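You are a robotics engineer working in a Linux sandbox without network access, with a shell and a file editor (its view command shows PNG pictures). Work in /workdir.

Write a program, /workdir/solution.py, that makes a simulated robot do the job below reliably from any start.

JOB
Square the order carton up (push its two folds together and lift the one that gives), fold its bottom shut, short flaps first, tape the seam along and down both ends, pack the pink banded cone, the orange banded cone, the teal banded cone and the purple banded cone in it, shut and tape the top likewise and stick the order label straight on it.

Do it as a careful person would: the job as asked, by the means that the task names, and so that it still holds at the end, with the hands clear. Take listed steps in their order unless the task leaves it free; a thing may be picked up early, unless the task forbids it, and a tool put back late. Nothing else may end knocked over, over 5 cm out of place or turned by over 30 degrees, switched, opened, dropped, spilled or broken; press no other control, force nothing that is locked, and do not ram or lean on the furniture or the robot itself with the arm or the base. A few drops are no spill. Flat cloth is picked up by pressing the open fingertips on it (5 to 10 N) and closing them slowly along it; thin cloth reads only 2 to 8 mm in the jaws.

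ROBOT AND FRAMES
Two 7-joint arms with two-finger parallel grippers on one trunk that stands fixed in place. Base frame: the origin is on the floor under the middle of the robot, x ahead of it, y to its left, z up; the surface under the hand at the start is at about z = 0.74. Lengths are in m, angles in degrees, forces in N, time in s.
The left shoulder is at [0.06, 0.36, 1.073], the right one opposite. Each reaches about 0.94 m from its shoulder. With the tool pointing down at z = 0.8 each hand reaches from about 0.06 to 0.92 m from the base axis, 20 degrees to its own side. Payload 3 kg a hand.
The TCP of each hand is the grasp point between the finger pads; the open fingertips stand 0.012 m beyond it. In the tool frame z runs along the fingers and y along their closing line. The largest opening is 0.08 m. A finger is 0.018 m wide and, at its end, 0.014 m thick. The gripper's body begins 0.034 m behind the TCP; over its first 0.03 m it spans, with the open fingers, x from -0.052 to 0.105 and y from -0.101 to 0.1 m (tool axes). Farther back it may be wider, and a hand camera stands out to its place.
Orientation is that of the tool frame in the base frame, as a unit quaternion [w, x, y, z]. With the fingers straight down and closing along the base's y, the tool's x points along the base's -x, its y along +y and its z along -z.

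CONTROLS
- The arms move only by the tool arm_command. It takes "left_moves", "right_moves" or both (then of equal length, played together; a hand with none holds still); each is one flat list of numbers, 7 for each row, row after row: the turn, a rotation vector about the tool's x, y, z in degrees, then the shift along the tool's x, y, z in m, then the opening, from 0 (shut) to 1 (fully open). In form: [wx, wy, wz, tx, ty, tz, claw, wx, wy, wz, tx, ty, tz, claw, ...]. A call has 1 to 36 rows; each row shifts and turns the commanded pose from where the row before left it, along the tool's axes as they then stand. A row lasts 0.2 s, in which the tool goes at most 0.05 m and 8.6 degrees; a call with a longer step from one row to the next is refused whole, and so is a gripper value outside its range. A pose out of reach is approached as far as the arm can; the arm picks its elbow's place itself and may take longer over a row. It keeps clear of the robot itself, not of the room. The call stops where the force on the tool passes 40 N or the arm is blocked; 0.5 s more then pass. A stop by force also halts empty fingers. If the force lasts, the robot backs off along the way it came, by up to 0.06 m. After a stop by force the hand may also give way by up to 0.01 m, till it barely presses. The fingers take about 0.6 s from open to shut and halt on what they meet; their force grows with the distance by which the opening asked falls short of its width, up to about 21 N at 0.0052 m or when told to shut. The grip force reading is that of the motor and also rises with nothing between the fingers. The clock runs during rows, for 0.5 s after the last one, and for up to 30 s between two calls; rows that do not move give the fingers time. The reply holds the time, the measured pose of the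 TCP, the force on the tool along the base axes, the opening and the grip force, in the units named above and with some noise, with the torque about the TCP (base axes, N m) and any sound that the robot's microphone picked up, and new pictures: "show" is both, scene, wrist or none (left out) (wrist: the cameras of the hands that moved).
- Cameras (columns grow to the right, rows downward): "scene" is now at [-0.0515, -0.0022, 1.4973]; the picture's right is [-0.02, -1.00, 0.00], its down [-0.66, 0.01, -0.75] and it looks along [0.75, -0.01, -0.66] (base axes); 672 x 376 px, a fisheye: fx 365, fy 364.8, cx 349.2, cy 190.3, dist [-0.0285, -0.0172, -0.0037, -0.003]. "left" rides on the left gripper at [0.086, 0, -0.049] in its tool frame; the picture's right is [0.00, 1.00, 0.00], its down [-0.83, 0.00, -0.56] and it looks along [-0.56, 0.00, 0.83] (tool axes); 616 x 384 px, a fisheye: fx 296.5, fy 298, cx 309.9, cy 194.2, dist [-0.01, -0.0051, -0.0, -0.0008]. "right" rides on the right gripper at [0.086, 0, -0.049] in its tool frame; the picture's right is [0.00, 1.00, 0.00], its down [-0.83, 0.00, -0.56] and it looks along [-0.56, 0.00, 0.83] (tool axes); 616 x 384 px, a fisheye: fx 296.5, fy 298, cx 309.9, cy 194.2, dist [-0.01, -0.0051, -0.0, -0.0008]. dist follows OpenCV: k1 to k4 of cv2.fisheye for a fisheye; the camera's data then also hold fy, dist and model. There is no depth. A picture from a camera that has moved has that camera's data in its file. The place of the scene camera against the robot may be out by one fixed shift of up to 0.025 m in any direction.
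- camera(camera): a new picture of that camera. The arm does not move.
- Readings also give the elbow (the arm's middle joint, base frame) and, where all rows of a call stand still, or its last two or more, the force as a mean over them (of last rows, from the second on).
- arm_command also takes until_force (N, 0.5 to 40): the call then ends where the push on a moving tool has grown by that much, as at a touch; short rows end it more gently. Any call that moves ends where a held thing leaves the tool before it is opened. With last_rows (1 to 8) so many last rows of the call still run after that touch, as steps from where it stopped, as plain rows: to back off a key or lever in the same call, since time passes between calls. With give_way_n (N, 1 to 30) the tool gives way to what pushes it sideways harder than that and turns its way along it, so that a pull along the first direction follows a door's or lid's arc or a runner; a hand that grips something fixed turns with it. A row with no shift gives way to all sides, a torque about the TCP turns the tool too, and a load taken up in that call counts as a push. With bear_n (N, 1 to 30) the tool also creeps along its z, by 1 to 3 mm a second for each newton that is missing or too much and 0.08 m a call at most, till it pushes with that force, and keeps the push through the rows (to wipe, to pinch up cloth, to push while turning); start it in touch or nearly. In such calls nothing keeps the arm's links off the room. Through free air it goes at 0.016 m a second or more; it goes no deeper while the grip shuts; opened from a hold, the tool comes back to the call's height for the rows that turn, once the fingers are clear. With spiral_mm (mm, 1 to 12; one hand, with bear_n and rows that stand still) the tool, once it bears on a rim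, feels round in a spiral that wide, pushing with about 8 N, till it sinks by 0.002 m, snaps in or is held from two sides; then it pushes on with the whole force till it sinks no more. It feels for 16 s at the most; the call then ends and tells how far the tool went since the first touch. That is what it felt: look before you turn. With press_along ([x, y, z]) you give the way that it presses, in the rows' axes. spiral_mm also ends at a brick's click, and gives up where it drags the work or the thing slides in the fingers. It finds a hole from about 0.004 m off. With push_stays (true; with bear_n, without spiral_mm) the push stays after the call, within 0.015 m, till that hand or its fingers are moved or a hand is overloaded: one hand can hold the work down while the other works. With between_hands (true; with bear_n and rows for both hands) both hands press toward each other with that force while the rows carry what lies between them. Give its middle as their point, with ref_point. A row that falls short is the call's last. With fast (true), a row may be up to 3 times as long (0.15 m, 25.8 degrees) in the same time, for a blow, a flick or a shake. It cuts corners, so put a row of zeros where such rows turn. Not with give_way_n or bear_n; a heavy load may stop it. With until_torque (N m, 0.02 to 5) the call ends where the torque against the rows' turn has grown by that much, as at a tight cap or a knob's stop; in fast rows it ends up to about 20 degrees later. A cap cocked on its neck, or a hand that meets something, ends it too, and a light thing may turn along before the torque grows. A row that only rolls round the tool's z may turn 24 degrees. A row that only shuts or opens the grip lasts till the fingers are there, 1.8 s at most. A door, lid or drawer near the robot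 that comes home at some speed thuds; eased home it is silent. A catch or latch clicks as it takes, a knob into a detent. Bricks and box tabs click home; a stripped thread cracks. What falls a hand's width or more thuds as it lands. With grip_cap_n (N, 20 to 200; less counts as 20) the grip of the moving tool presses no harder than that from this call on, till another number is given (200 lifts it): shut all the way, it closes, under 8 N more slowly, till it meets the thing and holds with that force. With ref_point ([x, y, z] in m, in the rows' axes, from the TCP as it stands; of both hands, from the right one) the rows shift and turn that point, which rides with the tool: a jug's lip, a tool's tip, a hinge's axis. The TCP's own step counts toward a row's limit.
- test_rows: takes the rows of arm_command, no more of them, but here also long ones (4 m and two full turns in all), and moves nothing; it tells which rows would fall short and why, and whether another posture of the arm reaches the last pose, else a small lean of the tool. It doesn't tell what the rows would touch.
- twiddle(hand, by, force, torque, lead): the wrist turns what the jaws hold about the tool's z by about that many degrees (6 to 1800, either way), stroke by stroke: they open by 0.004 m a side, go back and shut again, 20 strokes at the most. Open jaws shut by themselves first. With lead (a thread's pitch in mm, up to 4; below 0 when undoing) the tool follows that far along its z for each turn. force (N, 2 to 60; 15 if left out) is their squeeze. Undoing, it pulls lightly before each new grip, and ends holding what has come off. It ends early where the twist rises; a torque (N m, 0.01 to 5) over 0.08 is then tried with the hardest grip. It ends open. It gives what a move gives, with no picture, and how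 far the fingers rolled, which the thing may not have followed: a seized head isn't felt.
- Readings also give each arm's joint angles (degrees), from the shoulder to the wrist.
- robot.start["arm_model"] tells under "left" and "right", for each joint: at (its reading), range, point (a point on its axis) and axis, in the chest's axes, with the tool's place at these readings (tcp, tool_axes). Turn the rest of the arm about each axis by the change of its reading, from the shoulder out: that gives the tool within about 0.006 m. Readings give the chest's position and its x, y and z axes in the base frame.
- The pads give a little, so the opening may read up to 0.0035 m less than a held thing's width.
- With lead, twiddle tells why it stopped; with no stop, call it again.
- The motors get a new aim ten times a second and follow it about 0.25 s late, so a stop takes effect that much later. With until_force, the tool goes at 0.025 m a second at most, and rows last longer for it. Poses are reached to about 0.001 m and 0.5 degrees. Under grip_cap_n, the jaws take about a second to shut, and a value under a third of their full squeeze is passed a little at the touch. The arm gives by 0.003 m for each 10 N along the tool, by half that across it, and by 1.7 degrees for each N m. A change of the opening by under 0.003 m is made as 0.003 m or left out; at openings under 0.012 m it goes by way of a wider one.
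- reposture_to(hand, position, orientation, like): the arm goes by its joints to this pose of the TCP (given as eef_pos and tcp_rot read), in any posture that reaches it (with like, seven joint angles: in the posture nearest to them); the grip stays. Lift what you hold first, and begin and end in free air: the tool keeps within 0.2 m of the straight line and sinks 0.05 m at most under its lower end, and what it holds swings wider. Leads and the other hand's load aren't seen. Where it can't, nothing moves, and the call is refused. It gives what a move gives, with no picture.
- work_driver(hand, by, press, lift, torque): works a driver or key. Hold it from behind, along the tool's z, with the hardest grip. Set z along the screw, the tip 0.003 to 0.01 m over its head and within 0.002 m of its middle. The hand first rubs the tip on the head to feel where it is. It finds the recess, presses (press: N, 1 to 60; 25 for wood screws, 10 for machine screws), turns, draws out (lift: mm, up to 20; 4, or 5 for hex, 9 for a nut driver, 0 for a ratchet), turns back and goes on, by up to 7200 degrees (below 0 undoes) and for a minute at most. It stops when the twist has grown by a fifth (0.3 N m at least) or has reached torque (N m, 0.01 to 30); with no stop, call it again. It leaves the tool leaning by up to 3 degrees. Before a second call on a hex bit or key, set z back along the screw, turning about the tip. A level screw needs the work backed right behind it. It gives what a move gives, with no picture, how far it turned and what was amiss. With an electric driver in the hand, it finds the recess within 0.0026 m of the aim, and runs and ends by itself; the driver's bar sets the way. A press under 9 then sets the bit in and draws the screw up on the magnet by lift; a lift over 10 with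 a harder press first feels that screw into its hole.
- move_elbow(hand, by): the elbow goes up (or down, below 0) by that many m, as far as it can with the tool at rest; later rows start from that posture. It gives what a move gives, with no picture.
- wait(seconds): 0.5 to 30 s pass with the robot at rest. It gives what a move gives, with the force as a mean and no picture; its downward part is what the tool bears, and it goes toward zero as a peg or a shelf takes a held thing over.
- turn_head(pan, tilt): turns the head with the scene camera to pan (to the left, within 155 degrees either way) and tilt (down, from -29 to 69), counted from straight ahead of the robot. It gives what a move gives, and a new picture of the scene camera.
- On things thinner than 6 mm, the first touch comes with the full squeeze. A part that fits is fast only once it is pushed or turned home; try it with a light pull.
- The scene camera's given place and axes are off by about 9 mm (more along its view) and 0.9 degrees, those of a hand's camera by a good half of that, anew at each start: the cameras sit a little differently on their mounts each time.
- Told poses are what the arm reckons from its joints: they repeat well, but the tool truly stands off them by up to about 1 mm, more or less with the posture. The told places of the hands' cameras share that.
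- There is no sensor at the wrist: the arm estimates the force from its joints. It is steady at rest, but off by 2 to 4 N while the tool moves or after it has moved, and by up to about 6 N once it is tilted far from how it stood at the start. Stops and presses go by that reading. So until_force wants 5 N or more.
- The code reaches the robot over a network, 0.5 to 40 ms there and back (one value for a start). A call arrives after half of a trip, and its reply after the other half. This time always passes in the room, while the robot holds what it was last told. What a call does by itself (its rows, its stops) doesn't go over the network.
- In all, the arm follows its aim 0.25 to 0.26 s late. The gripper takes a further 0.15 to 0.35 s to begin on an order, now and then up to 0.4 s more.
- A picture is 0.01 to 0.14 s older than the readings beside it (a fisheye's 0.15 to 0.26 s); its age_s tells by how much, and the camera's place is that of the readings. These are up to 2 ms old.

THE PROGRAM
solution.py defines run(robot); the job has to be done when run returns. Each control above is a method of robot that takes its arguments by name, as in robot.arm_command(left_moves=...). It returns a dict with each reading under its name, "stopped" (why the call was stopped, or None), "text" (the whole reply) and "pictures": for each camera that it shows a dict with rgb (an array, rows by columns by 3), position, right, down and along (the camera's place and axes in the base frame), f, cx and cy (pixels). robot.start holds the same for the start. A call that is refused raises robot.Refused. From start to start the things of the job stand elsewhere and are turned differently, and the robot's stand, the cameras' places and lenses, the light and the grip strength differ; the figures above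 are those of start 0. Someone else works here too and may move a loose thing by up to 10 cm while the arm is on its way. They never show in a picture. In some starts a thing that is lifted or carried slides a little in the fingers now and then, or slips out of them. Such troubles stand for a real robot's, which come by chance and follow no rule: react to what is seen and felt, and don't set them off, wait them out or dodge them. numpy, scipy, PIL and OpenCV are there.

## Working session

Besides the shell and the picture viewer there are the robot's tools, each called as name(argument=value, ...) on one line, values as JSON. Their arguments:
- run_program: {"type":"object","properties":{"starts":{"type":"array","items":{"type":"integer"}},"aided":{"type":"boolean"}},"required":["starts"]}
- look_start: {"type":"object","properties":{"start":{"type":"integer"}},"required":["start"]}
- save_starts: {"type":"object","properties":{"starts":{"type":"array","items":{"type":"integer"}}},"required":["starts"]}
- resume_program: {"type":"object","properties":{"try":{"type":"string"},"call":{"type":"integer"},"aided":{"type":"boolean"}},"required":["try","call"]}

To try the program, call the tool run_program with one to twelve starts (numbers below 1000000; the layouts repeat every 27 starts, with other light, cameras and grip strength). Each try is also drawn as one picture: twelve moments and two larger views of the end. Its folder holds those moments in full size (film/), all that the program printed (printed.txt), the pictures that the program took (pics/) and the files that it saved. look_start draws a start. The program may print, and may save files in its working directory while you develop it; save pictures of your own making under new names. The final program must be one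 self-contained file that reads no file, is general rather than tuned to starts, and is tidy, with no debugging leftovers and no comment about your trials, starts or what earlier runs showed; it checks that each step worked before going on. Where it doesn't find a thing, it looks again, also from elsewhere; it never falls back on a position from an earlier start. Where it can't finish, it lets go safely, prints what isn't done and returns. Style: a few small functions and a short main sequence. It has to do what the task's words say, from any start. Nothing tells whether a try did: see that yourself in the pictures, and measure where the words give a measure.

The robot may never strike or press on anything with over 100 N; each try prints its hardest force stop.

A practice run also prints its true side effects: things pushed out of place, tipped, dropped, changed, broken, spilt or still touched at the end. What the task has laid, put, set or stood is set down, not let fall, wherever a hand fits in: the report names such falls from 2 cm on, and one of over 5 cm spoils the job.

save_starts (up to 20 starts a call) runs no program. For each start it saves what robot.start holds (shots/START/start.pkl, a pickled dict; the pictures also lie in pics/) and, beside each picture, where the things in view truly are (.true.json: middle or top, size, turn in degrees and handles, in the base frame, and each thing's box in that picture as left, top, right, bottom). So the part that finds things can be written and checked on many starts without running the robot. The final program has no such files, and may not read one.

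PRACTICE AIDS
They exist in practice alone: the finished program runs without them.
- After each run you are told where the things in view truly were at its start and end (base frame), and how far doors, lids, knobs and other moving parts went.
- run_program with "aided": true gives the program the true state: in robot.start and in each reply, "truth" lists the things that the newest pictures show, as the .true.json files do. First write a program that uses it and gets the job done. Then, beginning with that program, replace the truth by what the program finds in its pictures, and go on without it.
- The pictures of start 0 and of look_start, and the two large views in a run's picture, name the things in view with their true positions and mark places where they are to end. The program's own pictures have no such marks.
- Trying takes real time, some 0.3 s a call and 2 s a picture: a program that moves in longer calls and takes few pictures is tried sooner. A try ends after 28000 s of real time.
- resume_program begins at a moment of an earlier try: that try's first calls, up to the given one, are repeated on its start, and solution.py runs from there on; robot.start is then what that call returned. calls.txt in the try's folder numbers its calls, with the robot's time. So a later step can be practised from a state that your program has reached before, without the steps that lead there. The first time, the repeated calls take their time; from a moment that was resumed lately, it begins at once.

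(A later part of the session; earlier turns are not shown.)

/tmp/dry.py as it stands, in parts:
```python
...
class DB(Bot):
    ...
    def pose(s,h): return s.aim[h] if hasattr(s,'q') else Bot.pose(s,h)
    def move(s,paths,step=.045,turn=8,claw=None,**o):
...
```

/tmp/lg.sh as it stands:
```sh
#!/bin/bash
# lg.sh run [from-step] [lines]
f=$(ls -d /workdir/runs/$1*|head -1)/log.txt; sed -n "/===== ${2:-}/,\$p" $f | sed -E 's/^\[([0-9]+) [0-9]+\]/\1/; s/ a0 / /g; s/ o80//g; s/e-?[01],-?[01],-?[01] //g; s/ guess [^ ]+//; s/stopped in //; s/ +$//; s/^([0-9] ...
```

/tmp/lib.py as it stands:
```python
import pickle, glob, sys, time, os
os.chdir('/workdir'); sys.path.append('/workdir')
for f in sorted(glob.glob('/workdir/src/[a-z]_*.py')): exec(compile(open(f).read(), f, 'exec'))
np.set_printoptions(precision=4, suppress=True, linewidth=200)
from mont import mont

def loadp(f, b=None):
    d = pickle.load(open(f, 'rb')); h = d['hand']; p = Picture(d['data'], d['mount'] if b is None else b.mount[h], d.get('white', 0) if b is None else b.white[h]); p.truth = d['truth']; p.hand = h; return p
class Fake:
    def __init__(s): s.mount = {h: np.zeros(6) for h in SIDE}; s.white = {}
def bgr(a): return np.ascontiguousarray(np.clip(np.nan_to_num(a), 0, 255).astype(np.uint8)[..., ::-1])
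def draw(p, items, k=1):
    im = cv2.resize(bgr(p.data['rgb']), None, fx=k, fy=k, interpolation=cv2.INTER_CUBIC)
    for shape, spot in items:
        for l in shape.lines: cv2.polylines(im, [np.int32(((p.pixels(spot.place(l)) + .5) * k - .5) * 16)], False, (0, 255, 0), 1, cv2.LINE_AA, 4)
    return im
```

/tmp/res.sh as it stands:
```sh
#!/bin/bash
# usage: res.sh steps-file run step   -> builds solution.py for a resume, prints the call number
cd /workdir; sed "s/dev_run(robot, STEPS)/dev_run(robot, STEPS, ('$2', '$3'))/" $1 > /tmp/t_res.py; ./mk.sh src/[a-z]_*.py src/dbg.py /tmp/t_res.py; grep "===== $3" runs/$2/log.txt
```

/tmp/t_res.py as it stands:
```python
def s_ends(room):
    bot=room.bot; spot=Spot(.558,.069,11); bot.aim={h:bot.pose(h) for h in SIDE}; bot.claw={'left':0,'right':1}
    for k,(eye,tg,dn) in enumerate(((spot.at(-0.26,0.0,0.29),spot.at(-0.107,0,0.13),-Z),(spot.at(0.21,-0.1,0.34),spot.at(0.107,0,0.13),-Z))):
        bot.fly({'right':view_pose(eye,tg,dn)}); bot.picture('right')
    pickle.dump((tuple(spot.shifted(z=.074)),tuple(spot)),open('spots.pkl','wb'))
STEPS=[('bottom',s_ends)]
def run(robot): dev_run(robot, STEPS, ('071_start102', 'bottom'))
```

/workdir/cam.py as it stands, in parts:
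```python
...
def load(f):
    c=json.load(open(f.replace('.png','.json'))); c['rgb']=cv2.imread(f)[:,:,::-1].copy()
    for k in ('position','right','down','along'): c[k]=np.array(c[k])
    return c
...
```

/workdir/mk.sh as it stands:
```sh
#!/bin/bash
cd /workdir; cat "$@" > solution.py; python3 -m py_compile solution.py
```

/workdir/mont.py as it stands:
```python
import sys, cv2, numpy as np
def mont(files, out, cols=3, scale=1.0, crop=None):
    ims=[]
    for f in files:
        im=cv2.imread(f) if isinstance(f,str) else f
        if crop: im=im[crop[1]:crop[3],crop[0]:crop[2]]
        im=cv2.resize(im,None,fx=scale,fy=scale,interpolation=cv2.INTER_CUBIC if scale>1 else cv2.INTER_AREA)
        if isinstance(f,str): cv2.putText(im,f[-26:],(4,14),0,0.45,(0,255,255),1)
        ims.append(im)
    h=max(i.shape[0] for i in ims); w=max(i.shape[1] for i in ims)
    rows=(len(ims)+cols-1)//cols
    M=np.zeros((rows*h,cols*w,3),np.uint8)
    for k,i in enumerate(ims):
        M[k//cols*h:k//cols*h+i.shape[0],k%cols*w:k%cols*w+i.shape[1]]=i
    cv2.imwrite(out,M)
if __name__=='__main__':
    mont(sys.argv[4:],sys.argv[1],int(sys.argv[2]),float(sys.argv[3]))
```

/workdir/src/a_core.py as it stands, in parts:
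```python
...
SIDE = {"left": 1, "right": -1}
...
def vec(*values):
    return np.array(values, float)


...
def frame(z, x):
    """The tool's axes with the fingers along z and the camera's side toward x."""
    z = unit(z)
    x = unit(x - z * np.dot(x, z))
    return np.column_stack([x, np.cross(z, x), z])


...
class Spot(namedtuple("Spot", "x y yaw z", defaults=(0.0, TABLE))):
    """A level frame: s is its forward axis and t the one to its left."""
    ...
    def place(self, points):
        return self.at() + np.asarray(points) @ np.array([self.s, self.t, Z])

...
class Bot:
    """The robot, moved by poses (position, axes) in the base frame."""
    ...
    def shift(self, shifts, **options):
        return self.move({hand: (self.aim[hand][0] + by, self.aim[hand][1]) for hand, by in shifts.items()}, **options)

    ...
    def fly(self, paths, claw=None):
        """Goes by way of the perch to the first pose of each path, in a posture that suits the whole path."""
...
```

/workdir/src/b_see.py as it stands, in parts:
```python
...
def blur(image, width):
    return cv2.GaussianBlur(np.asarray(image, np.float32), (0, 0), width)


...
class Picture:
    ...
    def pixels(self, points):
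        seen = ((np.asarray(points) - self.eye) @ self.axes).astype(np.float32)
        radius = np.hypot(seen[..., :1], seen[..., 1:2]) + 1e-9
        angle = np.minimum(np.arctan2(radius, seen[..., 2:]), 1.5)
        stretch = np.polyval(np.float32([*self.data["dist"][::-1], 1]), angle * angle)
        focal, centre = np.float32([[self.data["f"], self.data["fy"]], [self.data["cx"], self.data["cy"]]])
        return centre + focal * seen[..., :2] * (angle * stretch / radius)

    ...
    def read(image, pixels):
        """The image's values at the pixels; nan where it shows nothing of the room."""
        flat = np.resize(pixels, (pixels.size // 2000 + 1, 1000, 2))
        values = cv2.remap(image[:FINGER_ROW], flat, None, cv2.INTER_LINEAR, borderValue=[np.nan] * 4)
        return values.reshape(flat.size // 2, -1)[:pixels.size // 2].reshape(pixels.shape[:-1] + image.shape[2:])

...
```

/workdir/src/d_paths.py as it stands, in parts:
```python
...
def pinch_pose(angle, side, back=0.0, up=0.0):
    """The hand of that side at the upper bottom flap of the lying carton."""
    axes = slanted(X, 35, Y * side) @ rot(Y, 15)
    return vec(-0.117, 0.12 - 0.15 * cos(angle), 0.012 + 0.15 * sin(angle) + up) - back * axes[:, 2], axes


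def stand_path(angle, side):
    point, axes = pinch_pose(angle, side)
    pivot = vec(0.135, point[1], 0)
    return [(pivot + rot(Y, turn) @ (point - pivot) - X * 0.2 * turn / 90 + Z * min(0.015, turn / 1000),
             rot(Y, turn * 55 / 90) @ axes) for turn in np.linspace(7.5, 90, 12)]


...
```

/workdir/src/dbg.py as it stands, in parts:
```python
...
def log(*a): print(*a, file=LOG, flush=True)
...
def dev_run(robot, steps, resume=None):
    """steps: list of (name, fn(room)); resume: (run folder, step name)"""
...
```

```bash
cd /workdir; sed -n '195,200p' runs/074_start104/calls.txt | cut -c1-300; grep -rhoE "STOP.*" runs/07*/log.txt | sed -E 's/[0-9]+/N/g' | sort | uniq -c; python3 - <<'E'
import pickle,glob
last={}
for f in sorted(glob.glob('runs/074_start104/p0*.pkl')):
    T=pickle.load(open(f,'rb'))['truth']
    for n in ('order label',):
        if n in T:
            v={k:T[n][k] for k in T[n] if k in('centre','turn','size','top')}
            if str(v)!=last.get(n): print(f[18:],v); last[n]=str(v)
E
/tmp/lg.sh 074_start104 open 200 | sed -n '22,75p'
```

```text
195 355.3 s arm_command
196 359.1 s reposture_to
197 362.5 s arm_command
198 368.8 s arm_command
199 370.2 s arm_command
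200 372.3 s arm_command
      3 STOP stopped in row N (left hand): the force on the tool changed by as much
      4 STOP stopped in row N (left hand): the force on the tool passed its limit 
     13 STOP stopped in row N (left hand): the force on the tool passed its limit a
     24 STOP stopped in row N (right hand): the force on the tool changed by as muc
      3 STOP stopped in row N (right hand): the force on the tool passed its limit
p001_find_all.survey_left.pkl {'centre': [0.618, -0.103, 0.815], 'size': [0.076, 0.114, 0.0]}
p029_square_up.look_left.pkl {'centre': [0.639, -0.092, 0.815], 'size': [0.076, 0.114, 0.0]}
120 open_out | l 567,241,770 F0,0,-2 | r 344,-96,781 F1,1,-1
121 open_out | l 567,242,753 e0,0,3 F-4,0,7 | r 344,-96,761 F-1,0,1
122 open_out | l 563,235,753 e1,2,3 a1 F1,3,2 | r 350,-88,761 F-2,1,0
123 open_out/press | l 560,230,753 e3,5,3 a1 F5,10,5 | r 352,-84,759 e-3,-4,-1 a1 F-7,-9,0
124 open_out/press | l 559,230,754 e6,10,4 a1 F12,22,3 | r 352,-83,759 e-7,-9,-2 a1 F-14,-23,6
125 open_out/press | l 559,230,754 e7,11,4 a1 F14,24,3 | r 353,-83,758 e-7,-10,-2 a2 F-16,-27,6
126 open_out | l 560,231,753 e4,8,1 a1 F9,16,-2 | r 354,-80,797 e-5,-6,-2 a1 F-10,-14,2
127 open_out | l 565,237,757 e7,10,5 a3 F15,26,3 | r 404,-7,896 e-3,-4,7 a1 F-16,-20,22
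128 open_out | r 374,-50,870 F1,-1,0
129 open_out | l 568,244,772 F0,0,-2 | r 363,-67,890 F0,2,-1
  fit open_out/look [17, 18] card 453,70,-33.5 a23 c0.96 s0.60 true 456,73,56.5 bw=157 lw=23 rw=23
AGAIN the carton would not open
142 open_out | l 565,240,772 F0,1,0 | r 346,-89,830 F0,0,1
143 open_out | l 566,240,753 F-3,1,3 | r 347,-90,809 F0,0,1
144 open_out | l 561,232,753 F0,4,4 | r 352,-81,810 F0,0,0
145 open_out/press | l 558,228,753 F-1,2,2 | r 354,-78,809 F0,0,0
146 open_out/press | l 558,228,753 e2,3,1 F3,8,0 | r 355,-77,809 e-2,-3,0 F-4,-9,4
147 open_out/press | l 558,228,753 e3,5,1 F5,10,0 | r 355,-77,809 e-3,-4,0 a1 F-7,-13,6
148 open_out | l 558,229,753 e2,5,1 F5,11,-1 | r 362,-66,835 e-3,-3,1 a1 F-7,-11,7
149 open_out | l 557,228,754 e1,2,2 F0,1,-1 | r 384,-34,874 e-21,-31,-15 a1 F0,-2,2 !q24,7,21,145,-5,29,-8 STOP row 18 (left hand): the force on the tool passed its limit
150 open_out | l 568,245,774 F0,0,-2 | r 373,-50,894 F1,1,-1
  fit open_out/look [19, 20] card 463,84,-33.7 a22 c0.96 s0.60 true 416,120,56.5 bw=158 lw=22 rw=22
AGAIN the carton would not open
163 open_out | l 576,253,772 F0,-1,-1 | r 356,-76,828 F0,1,-1
164 open_out | l 575,253,753 F0,0,-1 | r 357,-76,809 e1,1,2 F0,0,0 STOP row 4 (left hand): the force on the tool passed its limit a
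165 open_out | l 586,270,774 F-2,0,0 | r 345,-93,829 F0,0,0
  fit open_out/look [21, 22] card 463,84,-33.6 a22 c0.97 s0.61 true 466,86,56.5 bw=158 lw=22 rw=22
AGAIN the carton would not open
178 open_out | l 576,253,772 F-1,1,-1 | r 356,-76,827 F0,0,0
179 open_out | l 575,253,753 F-1,-1,3 | r 356,-76,808 F0,2,2
180 open_out | l 570,245,753 F0,1,1 | r 362,-68,808 F0,1,2
181 open_out/press | l 568,242,753 F0,3,2 | r 364,-64,808 F0,0,2
182 open_out/press | l 567,242,753 e1,3,1 F5,9,-1 | r 364,-64,807 e-2,-2,-1 F-6,-10,5
183 open_out | l 567,242,753 e1,3,1 F5,9,0 | r 371,-54,833 e-3,-3,0 a1 F-7,-10,4
184 open_out | l 572,247,758 e6,8,6 a3 F14,21,7 | r 411,7,891 e-3,-3,2 F-11,-15,12
185 open_out | r 382,-38,870 F-1,1,1
186 open_out | l 577,256,772 F1,0,0 | r 371,-54,890 F0,0,0
  fit open_out/look [23, 24] card 463,83,-33.8 a26 c0.96 s0.60 true 468,87,56.5 bw=154 lw=26 rw=26
===== stand after call 194
  plan stand_up 429,-58,10.9 cost 0.50 here 46.67
  plan stand_up 429,-58,-10.0 cost 0.00 here 11.40
197 stand_up/fly | r 341,153,949 e9,-16,13 F2,0,1 o48 !q42,44,45,90,-63,110,50
198 stand_up | r 367,121,832 e9,-15,13 F1,-1,2 o48 !q40,52,40,95,-68,100,56
199 stand_up | r 367,121,831 e9,-15,13 F1,-1,2 o0 !q40,52,40,95,-68,100,56
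200 stand_up | r 342,153,950 e10,-15,14 F0,1,0 o49 !q42,44,44,90,-63,109,50
201 fly/clear | l 500,270,1180 F-3,-1,-3 | r 510,-283,1194 e10,-13,14 F1,-1,1 o49 !q5,-28,19,140,-53,62,-1
  fit stand_up/look [25, 26] card 486,71,-32.8 a18 c0.97 s0.61 true 488,72,57.3 bw=162 lw=18 rw=18
AGAIN the opened carton could not be taken
212 stand_up | r 374,116,799 a1 F2,2,3 o49
213 stand_up | r 375,115,800 e0,0,2 F2,1,7 o4
214 stand_up | r 467,54,1007 F0,1,0 o3
215 stand_up | r 449,-95,1016 F0,1,-2 o3
216 stand_up | r 449,-95,1006 e0,-1,16 F0,-1,-1 o3 !q23,-2,14,129,-8,66,-28 STOP row 1 (right hand): the force on the tool changed by as muc
217 stand_up | r 449,-95,1005 F0,-2,0 o40
```

```bash
cd /workdir; cat > /tmp/t2.py <<'E'
KEYS = 'find bench open stand square short bottom flip splay pack top label'.split()
_c = Bot.call
def c2(self, control, **a):
    r = _c(self, control, **a); log('TEXT', control, a.get('position'), ' / '.join(l for l in self.reply['text'].split('\n') if not l.startswith(('left_', 'right_t', 'right_f', 'right_o', 'chest', 'head', 'clock')))[:600]); return r
def probe(room):
    Bot.call = c2
    bot, spot, angle, hand = room.bot, room.spots['carton'], room.angle, 'right'
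    path = [spot.pose(pinch_pose(angle, SIDE[hand], *off)) for off in ((0.05, 0.09), (0.05, 0), (0, 0))]
    swing = [spot.pose(pose) for pose in stand_path(angle, SIDE[hand])]
    bot.fly({hand: path + swing[::3]}, claw=0.6)
    bot.shift({hand: X * .1 + Z * .05 - Y * .1})
    bot.move({hand: (vec(.5, -.3, 1.1), frame(-Z, -X))})
    bot.move({hand: (vec(.95, -.3, 1.1), frame(-Z, -X))})
    bot.move({hand: (vec(.5, -.3, 1.1), frame(-Z, -X))})
    bot.move({hand: (vec(.12, -.3, 1.0), frame(-Z, -X))})
    bot.move({hand: (vec(.5, -.3, 1.1), frame(-Z, -X))})
STEPS = [('stand', probe)]
def run(robot): dev_run(robot, STEPS)
E
/tmp/res.sh /tmp/t2.py 074_start104 stand
```

```text
===== stand after call 194
```

resume_program(try="074_start104", call=194, aided=true)

```text
start 104: the program ran to its end; ended at 377 s after 9 calls; force stops 2, the hardest at 40 N; side effects: none; picture: runs/075_start104/film.png
truly, at the start (base frame, m): pink banded cone middle [0.34, -0.103, 0.787], turned -3.0 degrees; order carton inside top [0.404, 0.194, 0.818], turned -84.0 degrees; orange banded cone middle [0.503, -0.168, 0.787], turned 64.0 degrees; teal banded cone middle [0.644, 0.068, 0.787], turned 112.0 degrees; purple banded cone middle [0.49, -0.287, 0.787], turned -40.0 degrees; order label middle [0.618, -0.103, 0.815], turned -112.0 degrees; order carton left top flap middle [0.549, 0.24, 0.748], turned to 0.0 degrees (shut 90.0, open 0.0); order carton left wall middle [0.455, 0.23, 0.748], turned to 2.0 degrees (shut 90.0, open 0.0); order carton front top flap middle [0.556, 0.211, 0.742], turned to 0.0 degrees (shut 90.0, open 0.0); red tape gun middle [0.577, 0.434, 0.769], turned 0.0 degrees; label feeder middle [0.642, -0.113, 0.777],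 turned -112.0 degrees; order carton left bottom flap middle [0.361, 0.22, 0.748], turned to 0.0 degrees (shut 90.0, open 0.0); order carton front bottom flap middle [0.36, 0.19, 0.742], turned to 0.0 degrees (shut 90.0, open 0.0); order carton back top flap middle [0.573, 0.062, 0.751], turned to 0.0 degrees (shut 90.0, open 0.0); order carton back wall middle [0.474, 0.051, 0.751], turned to 178.0 degrees (shut 90.0, open 0.0); order carton right wall middle [0.478, 0.021, 0.744], turned to 2.0 degrees (shut 90.0, open 0.0)
truly, at the end (base frame, m): pink banded cone middle [0.627, -0.471, 0.787], turned -1.0 degrees; order carton inside top [0.459, 0.173, 0.818], turned -124.0 degrees; orange banded cone middle [0.406, -0.471, 0.787], turned 64.0 degrees; teal banded cone middle [0.555, -0.572, 0.787], turned 112.0 degrees; purple banded cone middle [0.516, -0.471, 0.787], turned -41.0 degrees; order label middle [0.618, -0.103, 0.815], turned -112.0 degrees; order carton left bottom flap middle [0.447, 0.228, 0.779], turned to 0.0 degrees (shut 90.0, open 0.0); order carton left wall middle [0.526, 0.175, 0.779], turned to 26.2 degrees (shut 90.0, open 0.0); order carton back bottom flap middle [0.348, 0.086, 0.812], turned to 0.0 degrees (shut 90.0, open 0.0); order carton left top flap middle [0.605, 0.123, 0.779], turned to 0.0 degrees (shut 90.0, open 0.0); label feeder middle [0.642, -0.113, 0.777], turned -112.0 degrees; order carton back wall middle [0.43, 0.031, 0.812], turned to 153.8 degrees (shut 90.0, open 0.0)
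truly, parts that move: order carton left top flap turns from 90 (shut) to 0 (open) degrees: 0 at the start, 0 to 0 on the way, 0 at the end; order carton left wall turns from 90 (shut) to 0 (open) degrees: 2 at the start, 2 to 73.5 on the way, 26.2 at the end; order carton front top flap turns from 90 (shut) to 0 (open) degrees: 0 at the start, 0 to 0.1 on the way, 0.1 at the end; order carton left bottom flap turns from 90 (shut) to 0 (open) degrees: 0 at the start, 0 to 0 on the way, 0 at the end; order carton front bottom flap turns from 90 (shut) to 0 (open) degrees: 0 at the start, 0 to 0.1 on the way, 0.1 at the end; order carton back top flap turns from 90 (shut) to 0 (open) degrees: 0 at the start, 0 to 0 on the way, 0 at the end; order carton back wall turns from 90 (shut) to 0 (open) degrees: 178 at the start, 106.6 to 178 on the way, 153.8 at the end; order carton right wall turns from 90 (shut) to 0 (open) degrees: 2 at the start, 2 to 73.4 on the way, 26.2 at the end
```

```bash
cd /workdir; cut -c1-420 runs/075_start104/log.txt
```

```text
===== stand after call 194
TEXT arm_command None right_eef_pos: [0.5003, -0.2703, 1.1799] / right_joint angles: [1.6, -10.0, -2.4, 114.6, 26.8, 94.7, -7.6] / right_elbow: [0.0861, -0.3629, 1.3989] / left joints allow a turn about the tool's z of: [200.0, -130.0] / right joints allow a turn about the tool's z of: [130.0, -200.0] / stops so far: 2, the hardest at 40 N
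TEXT reposture_to [0.5, -0.1, 1.18] right_eef_pos: [0.4999, -0.0997, 1.18] / right_joint angles: [45.1, -6.0, 4.1, 118.4, -54.5, 86.3, 14.3] / right_elbow: [0.0901, -0.321, 1.3961] / stops so far: 2, the hardest at 40 N
TEXT arm_command None right_eef_pos: [0.3417, 0.1535, 0.9495] / right_joint angles: [41.6, 44.5, 44.9, 89.6, -62.7, 109.9, 50.1] / right_elbow: [0.2181, -0.1419, 1.2569] / right hand out of reach, approached as far as the arm can: row 9 (row 9: the arm would meet the other arm; short by 0.022 m and 0.0 degrees) / right joints allow a turn about the tool's z of: [0.0, -260.0] / stops so far: 2, the hardest at 40 N
[197 361] probe/fly | r 342,154,950 e10,-15,13 a0 F2,-1,1 o48 !q42,44,45,90,-63,110,50 
TEXT arm_command None right_eef_pos: [0.4411, 0.0536, 0.999] / right_joint angles: [23.1, 29.0, 46.8, 105.6, -63.4, 99.3, 41.3] / right_elbow: [0.2228, -0.2252, 1.3221] / right joints allow a turn about the tool's z of: [80.0, -250.0] / stops so far: 2, the hardest at 40 N
[198 362] probe | r 441,54,999 e9,-15,13 a0 F1,0,1 o48 !q23,29,47,106,-63,99,41 
TEXT arm_command None right_eef_pos: [0.5091, -0.3152, 1.1132] / right_joint angles: [-9.2, -19.0, 13.5, 132.0, 4.8, 66.5, 1.8] / right_elbow: [0.037, -0.3368, 1.3982] / right joints allow a turn about the tool's z of: [160.0, -220.0] / stops so far: 2, the hardest at 40 N
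[199 365] probe | r 509,-315,1113 e9,-15,13 a0 F-1,2,0 o48 !q-9,-19,14,132,5,66,2 
TEXT arm_command None right_eef_pos: [0.8226, -0.315, 1.1128] / right_joint angles: [0.4, 56.8, 11.3, 24.4, -9.7, 99.1, 5.2] / right_elbow: [0.369, -0.3418, 1.178] / right hand out of reach, approached as far as the arm can: row 8 (row 8: the arm is stretched; short by 0.047 m and 0.0 degrees) / right joints allow a turn about the tool's z of: [110.0, -210.0] / stops so far: 2, the hardest at 40 N
[200 368] probe | r 823,-315,1113 e-127,-15,13 a0 F1,2,0 o48 !q0,57,11,24,-10,99,5 
TEXT arm_command None right_eef_pos: [0.3735, -0.315, 1.1129] / right_joint angles: [-1.3, -44.9, 8.0, 151.9, 5.6, 72.8, 2.7] / right_elbow: [-0.1051, -0.3452, 1.3541] / right joints allow a turn about the tool's z of: [170.0, -280.0] / stops so far: 2, the hardest at 40 N
[201 372] probe | r 374,-315,1113 e-126,-15,13 a0 F0,1,1 o48 !q-1,-45,8,152,6,73,3 
TEXT arm_command None right_eef_pos: [0.204, -0.315, 1.0683] / right_joint angles: [-1.3, -90.6, 13.2, 173.6, 13.0, 96.6, 0.2] / right_elbow: [-0.256, -0.334, 1.1501] / right hand out of reach, approached as far as the arm can: row 5 (row 5: the arm would meet the robot's body; short by 0.044 m and 0.0 degrees) / right joints allow a turn about the tool's z of: [0.0, -70.0] / stops so far: 2, the hardest at 40 N
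[202 374] probe | r 204,-315,1068 e84,-15,68 a0 F-1,0,1 o48 !q-1,-91,13,174,13,97,0 
TEXT arm_command None right_eef_pos: [0.5823, -0.3152, 1.1688] / right_joint angles: [-16.0, -7.4, 19.8, 112.1, 2.4, 74.8, 3.0] / right_elbow: [0.1021, -0.3429, 1.3959] / right joints allow a turn about the tool's z of: [110.0, -210.0] / stops so far: 2, the hardest at 40 N
[203 377] probe | r 582,-315,1169 e82,-15,69 a0 F1,1,0 o48 !q-16,-7,20,112,2,75,3 
```

```bash
cd /workdir; python3 - <<'E'
import pickle,glob
for f in sorted(glob.glob('runs/074_start104/p02[3-9]*.pkl')):
    T=pickle.load(open(f,'rb'))['truth']; print(f[18:],T.get('order label',{}).get('centre'))
print(T['order label'])
E
/tmp/lg.sh 074_start104 square 16; /tmp/lg.sh 074_start101 open 200 | grep -E "fit|open_out \|" | tail -14 | cut -c1-130
```

```text
p023_open_out.look_left.pkl [0.618, -0.103, 0.815]
p024_open_out.look_right.pkl [0.618, -0.103, 0.815]
p025_stand_up.look_left.pkl [0.618, -0.103, 0.815]
p026_stand_up.look_right.pkl [0.618, -0.103, 0.815]
p027_square_up.look_left.pkl [0.618, -0.103, 0.815]
p028_square_up.look_right.pkl [0.618, -0.103, 0.815]
p029_square_up.look_left.pkl [0.639, -0.092, 0.815]
{'name': 'order label', 'centre': [0.639, -0.092, 0.815], 'size': [0.076, 0.114, 0.0], 'yaw': -122.0, 'tilt': 0, 'foot_top_z': [0.815, 0.816]}
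===== square after call 218
  fit square_up/look [27, 28] card 459,-75,67.6 a21 c0.80 s0.44 true 458,-72,68.3 bbf=-7 bw=161 lw=19 rw=19
  plan square_up 479,6,-22.5 cost 0.25 here 82692.81
231 square_up | l 514,154,903 F-3,2,-3 o0 | r 404,-303,902 F0,0,-1 o0
232 square_up | l 506,120,903 F-3,1,-5 o0 | r 412,-268,903 F0,0,0 o0
233 square_up | l 498,88,903 e1,2,1 F-2,6,-4 o0 | r 421,-237,902 F1,-4,-1 o0
234 square_up | l 484,32,903 F-4,5,-4 o0 | r 431,-184,903 e-3,-2,1 F-9,-9,6 o0
235 square_up | l 521,106,902 F-4,4,-6 o0 | r 436,-95,902 F0,-1,-2 o0
236 square_up | l 516,89,903 e4,5,0 a1 F1,13,-7 o0 | r 444,-76,901 e-2,-4,-2 F-6,-10,-2 o0
237 square_up | l 554,186,902 F-3,2,-3 o0 | r 404,-175,902 F1,1,0 o0
AGAIN the carton would not stay square
  fit square_up/look [29, 30] card 470,10,33.1 a89 c0.78 s0.41 true 470,9,32.7 bbf=-7 bw=88 lw=92 rw=92
===== short after call 245
  fit flap_angle/look [31, 32] card 469,11,33.2 a1 c0.78 s0.40 true 470,9,32.7 bbf=-7 bw=88 lw=92 rw=92
258 fold_short | l 624,94,999 F0,0,-1 | r 313,-71,999 F0,2,0
259 fold_short | l 573,59,1043 F-1,0,0 | r 366,-37,1044 F1,1,-2
  fit take_gun/approach [38] red 752,393,3.2 c1.00 s0.69
  fit seal/look [41, 42] card 550,59,8.5 a90 c0.95 s0.40 true 552,60,8.6 bbf=90 bw=88 fbf=90 lbf=90 lw=92 rbf=90 rw=92
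  fit turn_over/look [45, 46] card 471,-15,1.5 a90 c0.90 s0.44 true 472,-16,2.3 bw=88 lw=92 rw=92
  fit bring/look [47, 48] card 461,-16,1.7 a84 c0.91 s0.42 true 472,-16,2.3 bw=88 lw=92 rw=92
  fit flap_angle/look [49, 50] card 457,-17,-0.2 a-48 c0.89 s0.55 true 458,-17,1.1 btf=-48 bw=88 ftf=-48 ltf=-23 lw=92 rtf=-25 rw=
  fit pick_cone/approach [51] pink 556,-571,0.0 c0.83 s0.64
  fit pick_cone/approach [52] orange 516,-473,0.0 c0.68 s0.64
  fit pick_cone/approach [53] teal 626,-471,0.0 c0.84 s0.69
  fit pick_cone/approach [54] purple 405,-471,0.0 c0.75 s0.71
  fit flap_angle/look [55, 56] card 457,-17,-0.0 a-47 c0.84 s0.56 true 458,-17,1.1 btf=-48 bw=88 ftf=-48 ltf=-23 lw=92 rtf=-25 rw=
  fit flap_angle/look [57, 58] card 458,-18,0.3 a-24 c0.80 s0.50 true 458,-17,1.1 btf=-48 bw=88 ftf=-48 ltf=-23 lw=92 rtf=-25 rw=9
  fit flap_angle/look [59, 60] card 457,-18,-1.0 a86 c1.00 s0.49 true 458,-17,1.1 btf=-48 bw=88 ftf=-48 ltf=86 lw=92 rtf=87 rw=92
  fit flap_angle/look [61] card 457,-14,-0.6 a87 c0.92 s0.54 true 460,-16,-0.6 bbf=90 btf=90 bw=88 fbf=90 ftf=90 ltf=91 rbf=90 rtf
  fit take_gun/approach [62] red 753,393,3.1 c1.00 s0.69
```

```bash
cd /workdir; for r in 071_start101 071_start102 072_start102 073_start102 074_start101 074_start105; do echo $r; /tmp/lg.sh $r open 400 | grep -E "fit open_out|plan stand_up|fit square_up|plan square|stand_up.*STOP" | cut -c1-125; done
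```

```text
071_start101
071_start102
  fit open_out/look [17, 18] card 493,74,-25.5 a23 c0.98 s0.61 true 497,78,64.5 bw=157 lw=23 rw=23
  fit open_out/look [19, 20] card 495,79,-25.7 a25 c0.99 s0.60 true 499,84,64.5 bw=155 lw=25 rw=25
  plan stand_up 550,64,10.9 cost 0.21 here 23.49
  plan stand_up 550,64,-10.0 cost 0.00 here 0.68
162 stand_up | r 580,28,999 e0,0,9 F0,-2,-1 o3 STOP row 1 (right hand): the force on the tool changed by as muc
  fit square_up/look [21, 22] card 567,58,67.8 a22 c0.66 s0.48 true 567,60,69.6 bw=160 lw=20 rw=20
  plan square_up 567,61,-25.1 cost 0.03 here 83430.20
  fit square_up/look [23, 24] card 567,62,29.1 a89 c0.75 s0.46 true 566,64,29.9 bw=90 lw=90 rw=90
072_start102
073_start102
074_start101
  fit open_out/look [17, 18] card 479,80,-30.0 a23 c0.99 s0.59 true 483,83,60.6 bw=157 lw=23 rw=23
  fit open_out/look [19, 20] card 478,79,-30.8 a27 c0.99 s0.59 true 482,83,59.8 bw=154 lw=26 rw=26
  plan stand_up 544,57,9.2 cost 0.22 here 36.72
  plan stand_up 544,57,-10.0 cost 0.00 here 3.59
166 stand_up | r 575,21,1000 e0,-1,10 F-2,-1,2 o3 STOP row 1 (right hand): the force on the tool changed by as muc
  fit square_up/look [21, 22] card 561,49,67.7 a22 c0.57 s0.45 true 561,52,68.8 bw=159 lw=21 rw=21
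  plan square_up 560,53,-25.1 cost 0.03 here 83139.26
  fit square_up/look [23, 24] card 561,55,28.6 a89 c0.84 s0.40 true 560,54,29.4 bw=90 lw=90 rw=90
074_start105
  fit open_out/look [15, 16] card 568,35,-27.0 a23 c1.00 s0.62 true 571,39,63.2 bw=157 lw=23 rw=23
  fit open_out/look [17, 18] card 568,35,-27.0 a23 c1.00 s0.62 true 571,39,63.2 bw=157 lw=23 rw=23
  fit open_out/look [19, 20] card 567,35,-27.1 a26 c1.00 s0.62 true 571,40,63.2 bw=154 lw=26 rw=26
  plan stand_up 563,82,11.1 cost 0.22 here 171.53
  plan stand_up 563,82,-10.0 cost 0.00 here 0.67
164 stand_up | r 594,45,1005 e0,-1,15 F0,0,0 o3 !q28,34,15,78,-15,82,-24 STOP row 1 (right hand): the force on the tool chang
  fit square_up/look [21, 22] card 600,67,66.5 a23 c0.77 s0.45 true 598,69,69.6 bbf=-6 bw=160 lw=20 rw=20
  plan square_up 601,67,-25.1 cost 0.03 here 78854.85
  fit square_up/look [23, 24] card 599,70,30.3 a90 c0.76 s0.42 true 599,69,31.2 bbf=-6 bw=90 lw=90 rw=90
```

```bash
cd /workdir; cat > /tmp/q2.py <<'E'
exec(open('/tmp/lib.py').read())
for f in sorted(glob.glob('runs/07*/tape0*.pkl')):
    k,spot,pts=pickle.load(open(f,'rb')); pts=np.array(pts)
    if len(pts)!=6: continue
    p=loadp(glob.glob(os.path.dirname(f)+'/p%03d_*'%k)[0]); S=Spot(*spot); img=blur(p.colour,1.2)
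    g=lambda d:p.read(img,p.pixels(S.place(pts+d)))
    out=[]
    for d in (0*Z,-0.062*Z):
        a,b,c=g(d),g(d+Y*.048),g(d-Y*.048); out.append(np.round(np.nanmedian(a-(b+c)/2,0),2)); out.append(np.round(np.linalg.norm(a-(b+c)/2,axis=-1),2))
    print(f[5:],*out)
E
python3 /tmp/q2.py
```

```text
074_start101/tape043.pkl [ 0.06 -0.16 -0.69] [0.71 0.65 0.58 0.75 0.73 0.71] [0.08 0.08 0.09] [0.13 0.18 0.17 0.07 0.14 0.15]
074_start101/tape044.pkl [ 0.04 -0.17 -0.55] [0.61 0.55 0.57 0.57 0.54 0.65] [-0.1  -0.11 -0.14] [0.2  0.21 0.2  0.2  0.22 0.25]
074_start101/tape067.pkl [ 0.11 -0.11 -0.74] [0.81 0.82 0.48 0.78 0.75 0.45] [ 0.15 -0.08 -0.7 ] [0.79 0.74 0.37 0.75 0.71 0.35]
074_start101/tape068.pkl [ 0.15 -0.06 -0.62] [0.45 0.76 0.66 0.5  0.7  0.62] [ 0.25  0.06 -0.38] [0.33 0.46 0.45 0.34 0.48 0.48]
074_start104/tape049.pkl [ 0.06 -0.16 -0.73] [0.83 0.72 0.67 0.84 0.78 0.72] [0.05 0.05 0.05] [0.11 0.13 0.13 0.02 0.05 0.04]
074_start104/tape050.pkl [0.12 0.08 0.17] [0.25 0.29 0.29 0.2  0.17 0.11] [-0.1  -0.11 -0.13] [0.23 0.21 0.2  0.21 0.16 0.05]
074_start105/tape043.pkl [ 0.04 -0.14 -0.74] [0.75 0.8  0.38 0.77 0.94 0.46] [0.05 0.04 0.03] [0.09 0.07 0.08 0.04 0.01 0.08]
074_start105/tape044.pkl [ 0.   -0.18 -0.5 ] [0.45 0.5  0.52 0.55 0.58 0.69] [-0.11 -0.12 -0.14] [0.24 0.18 0.07 0.22 0.2  0.26]
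074_start105/tape067.pkl [ 0.11 -0.12 -0.81] [0.88 0.78 0.41 0.89 0.89 0.43] [ 0.18 -0.07 -0.7 ] [0.77 0.76 0.35 0.76 0.7  0.37]
074_start105/tape068.pkl [-0.03 -0.24 -0.7 ] [0.66 0.67 0.71 0.83 0.78 0.84] [-0.11 -0.33 -0.87] [0.71 0.91 0.99 0.76 1.08 0.99]
```

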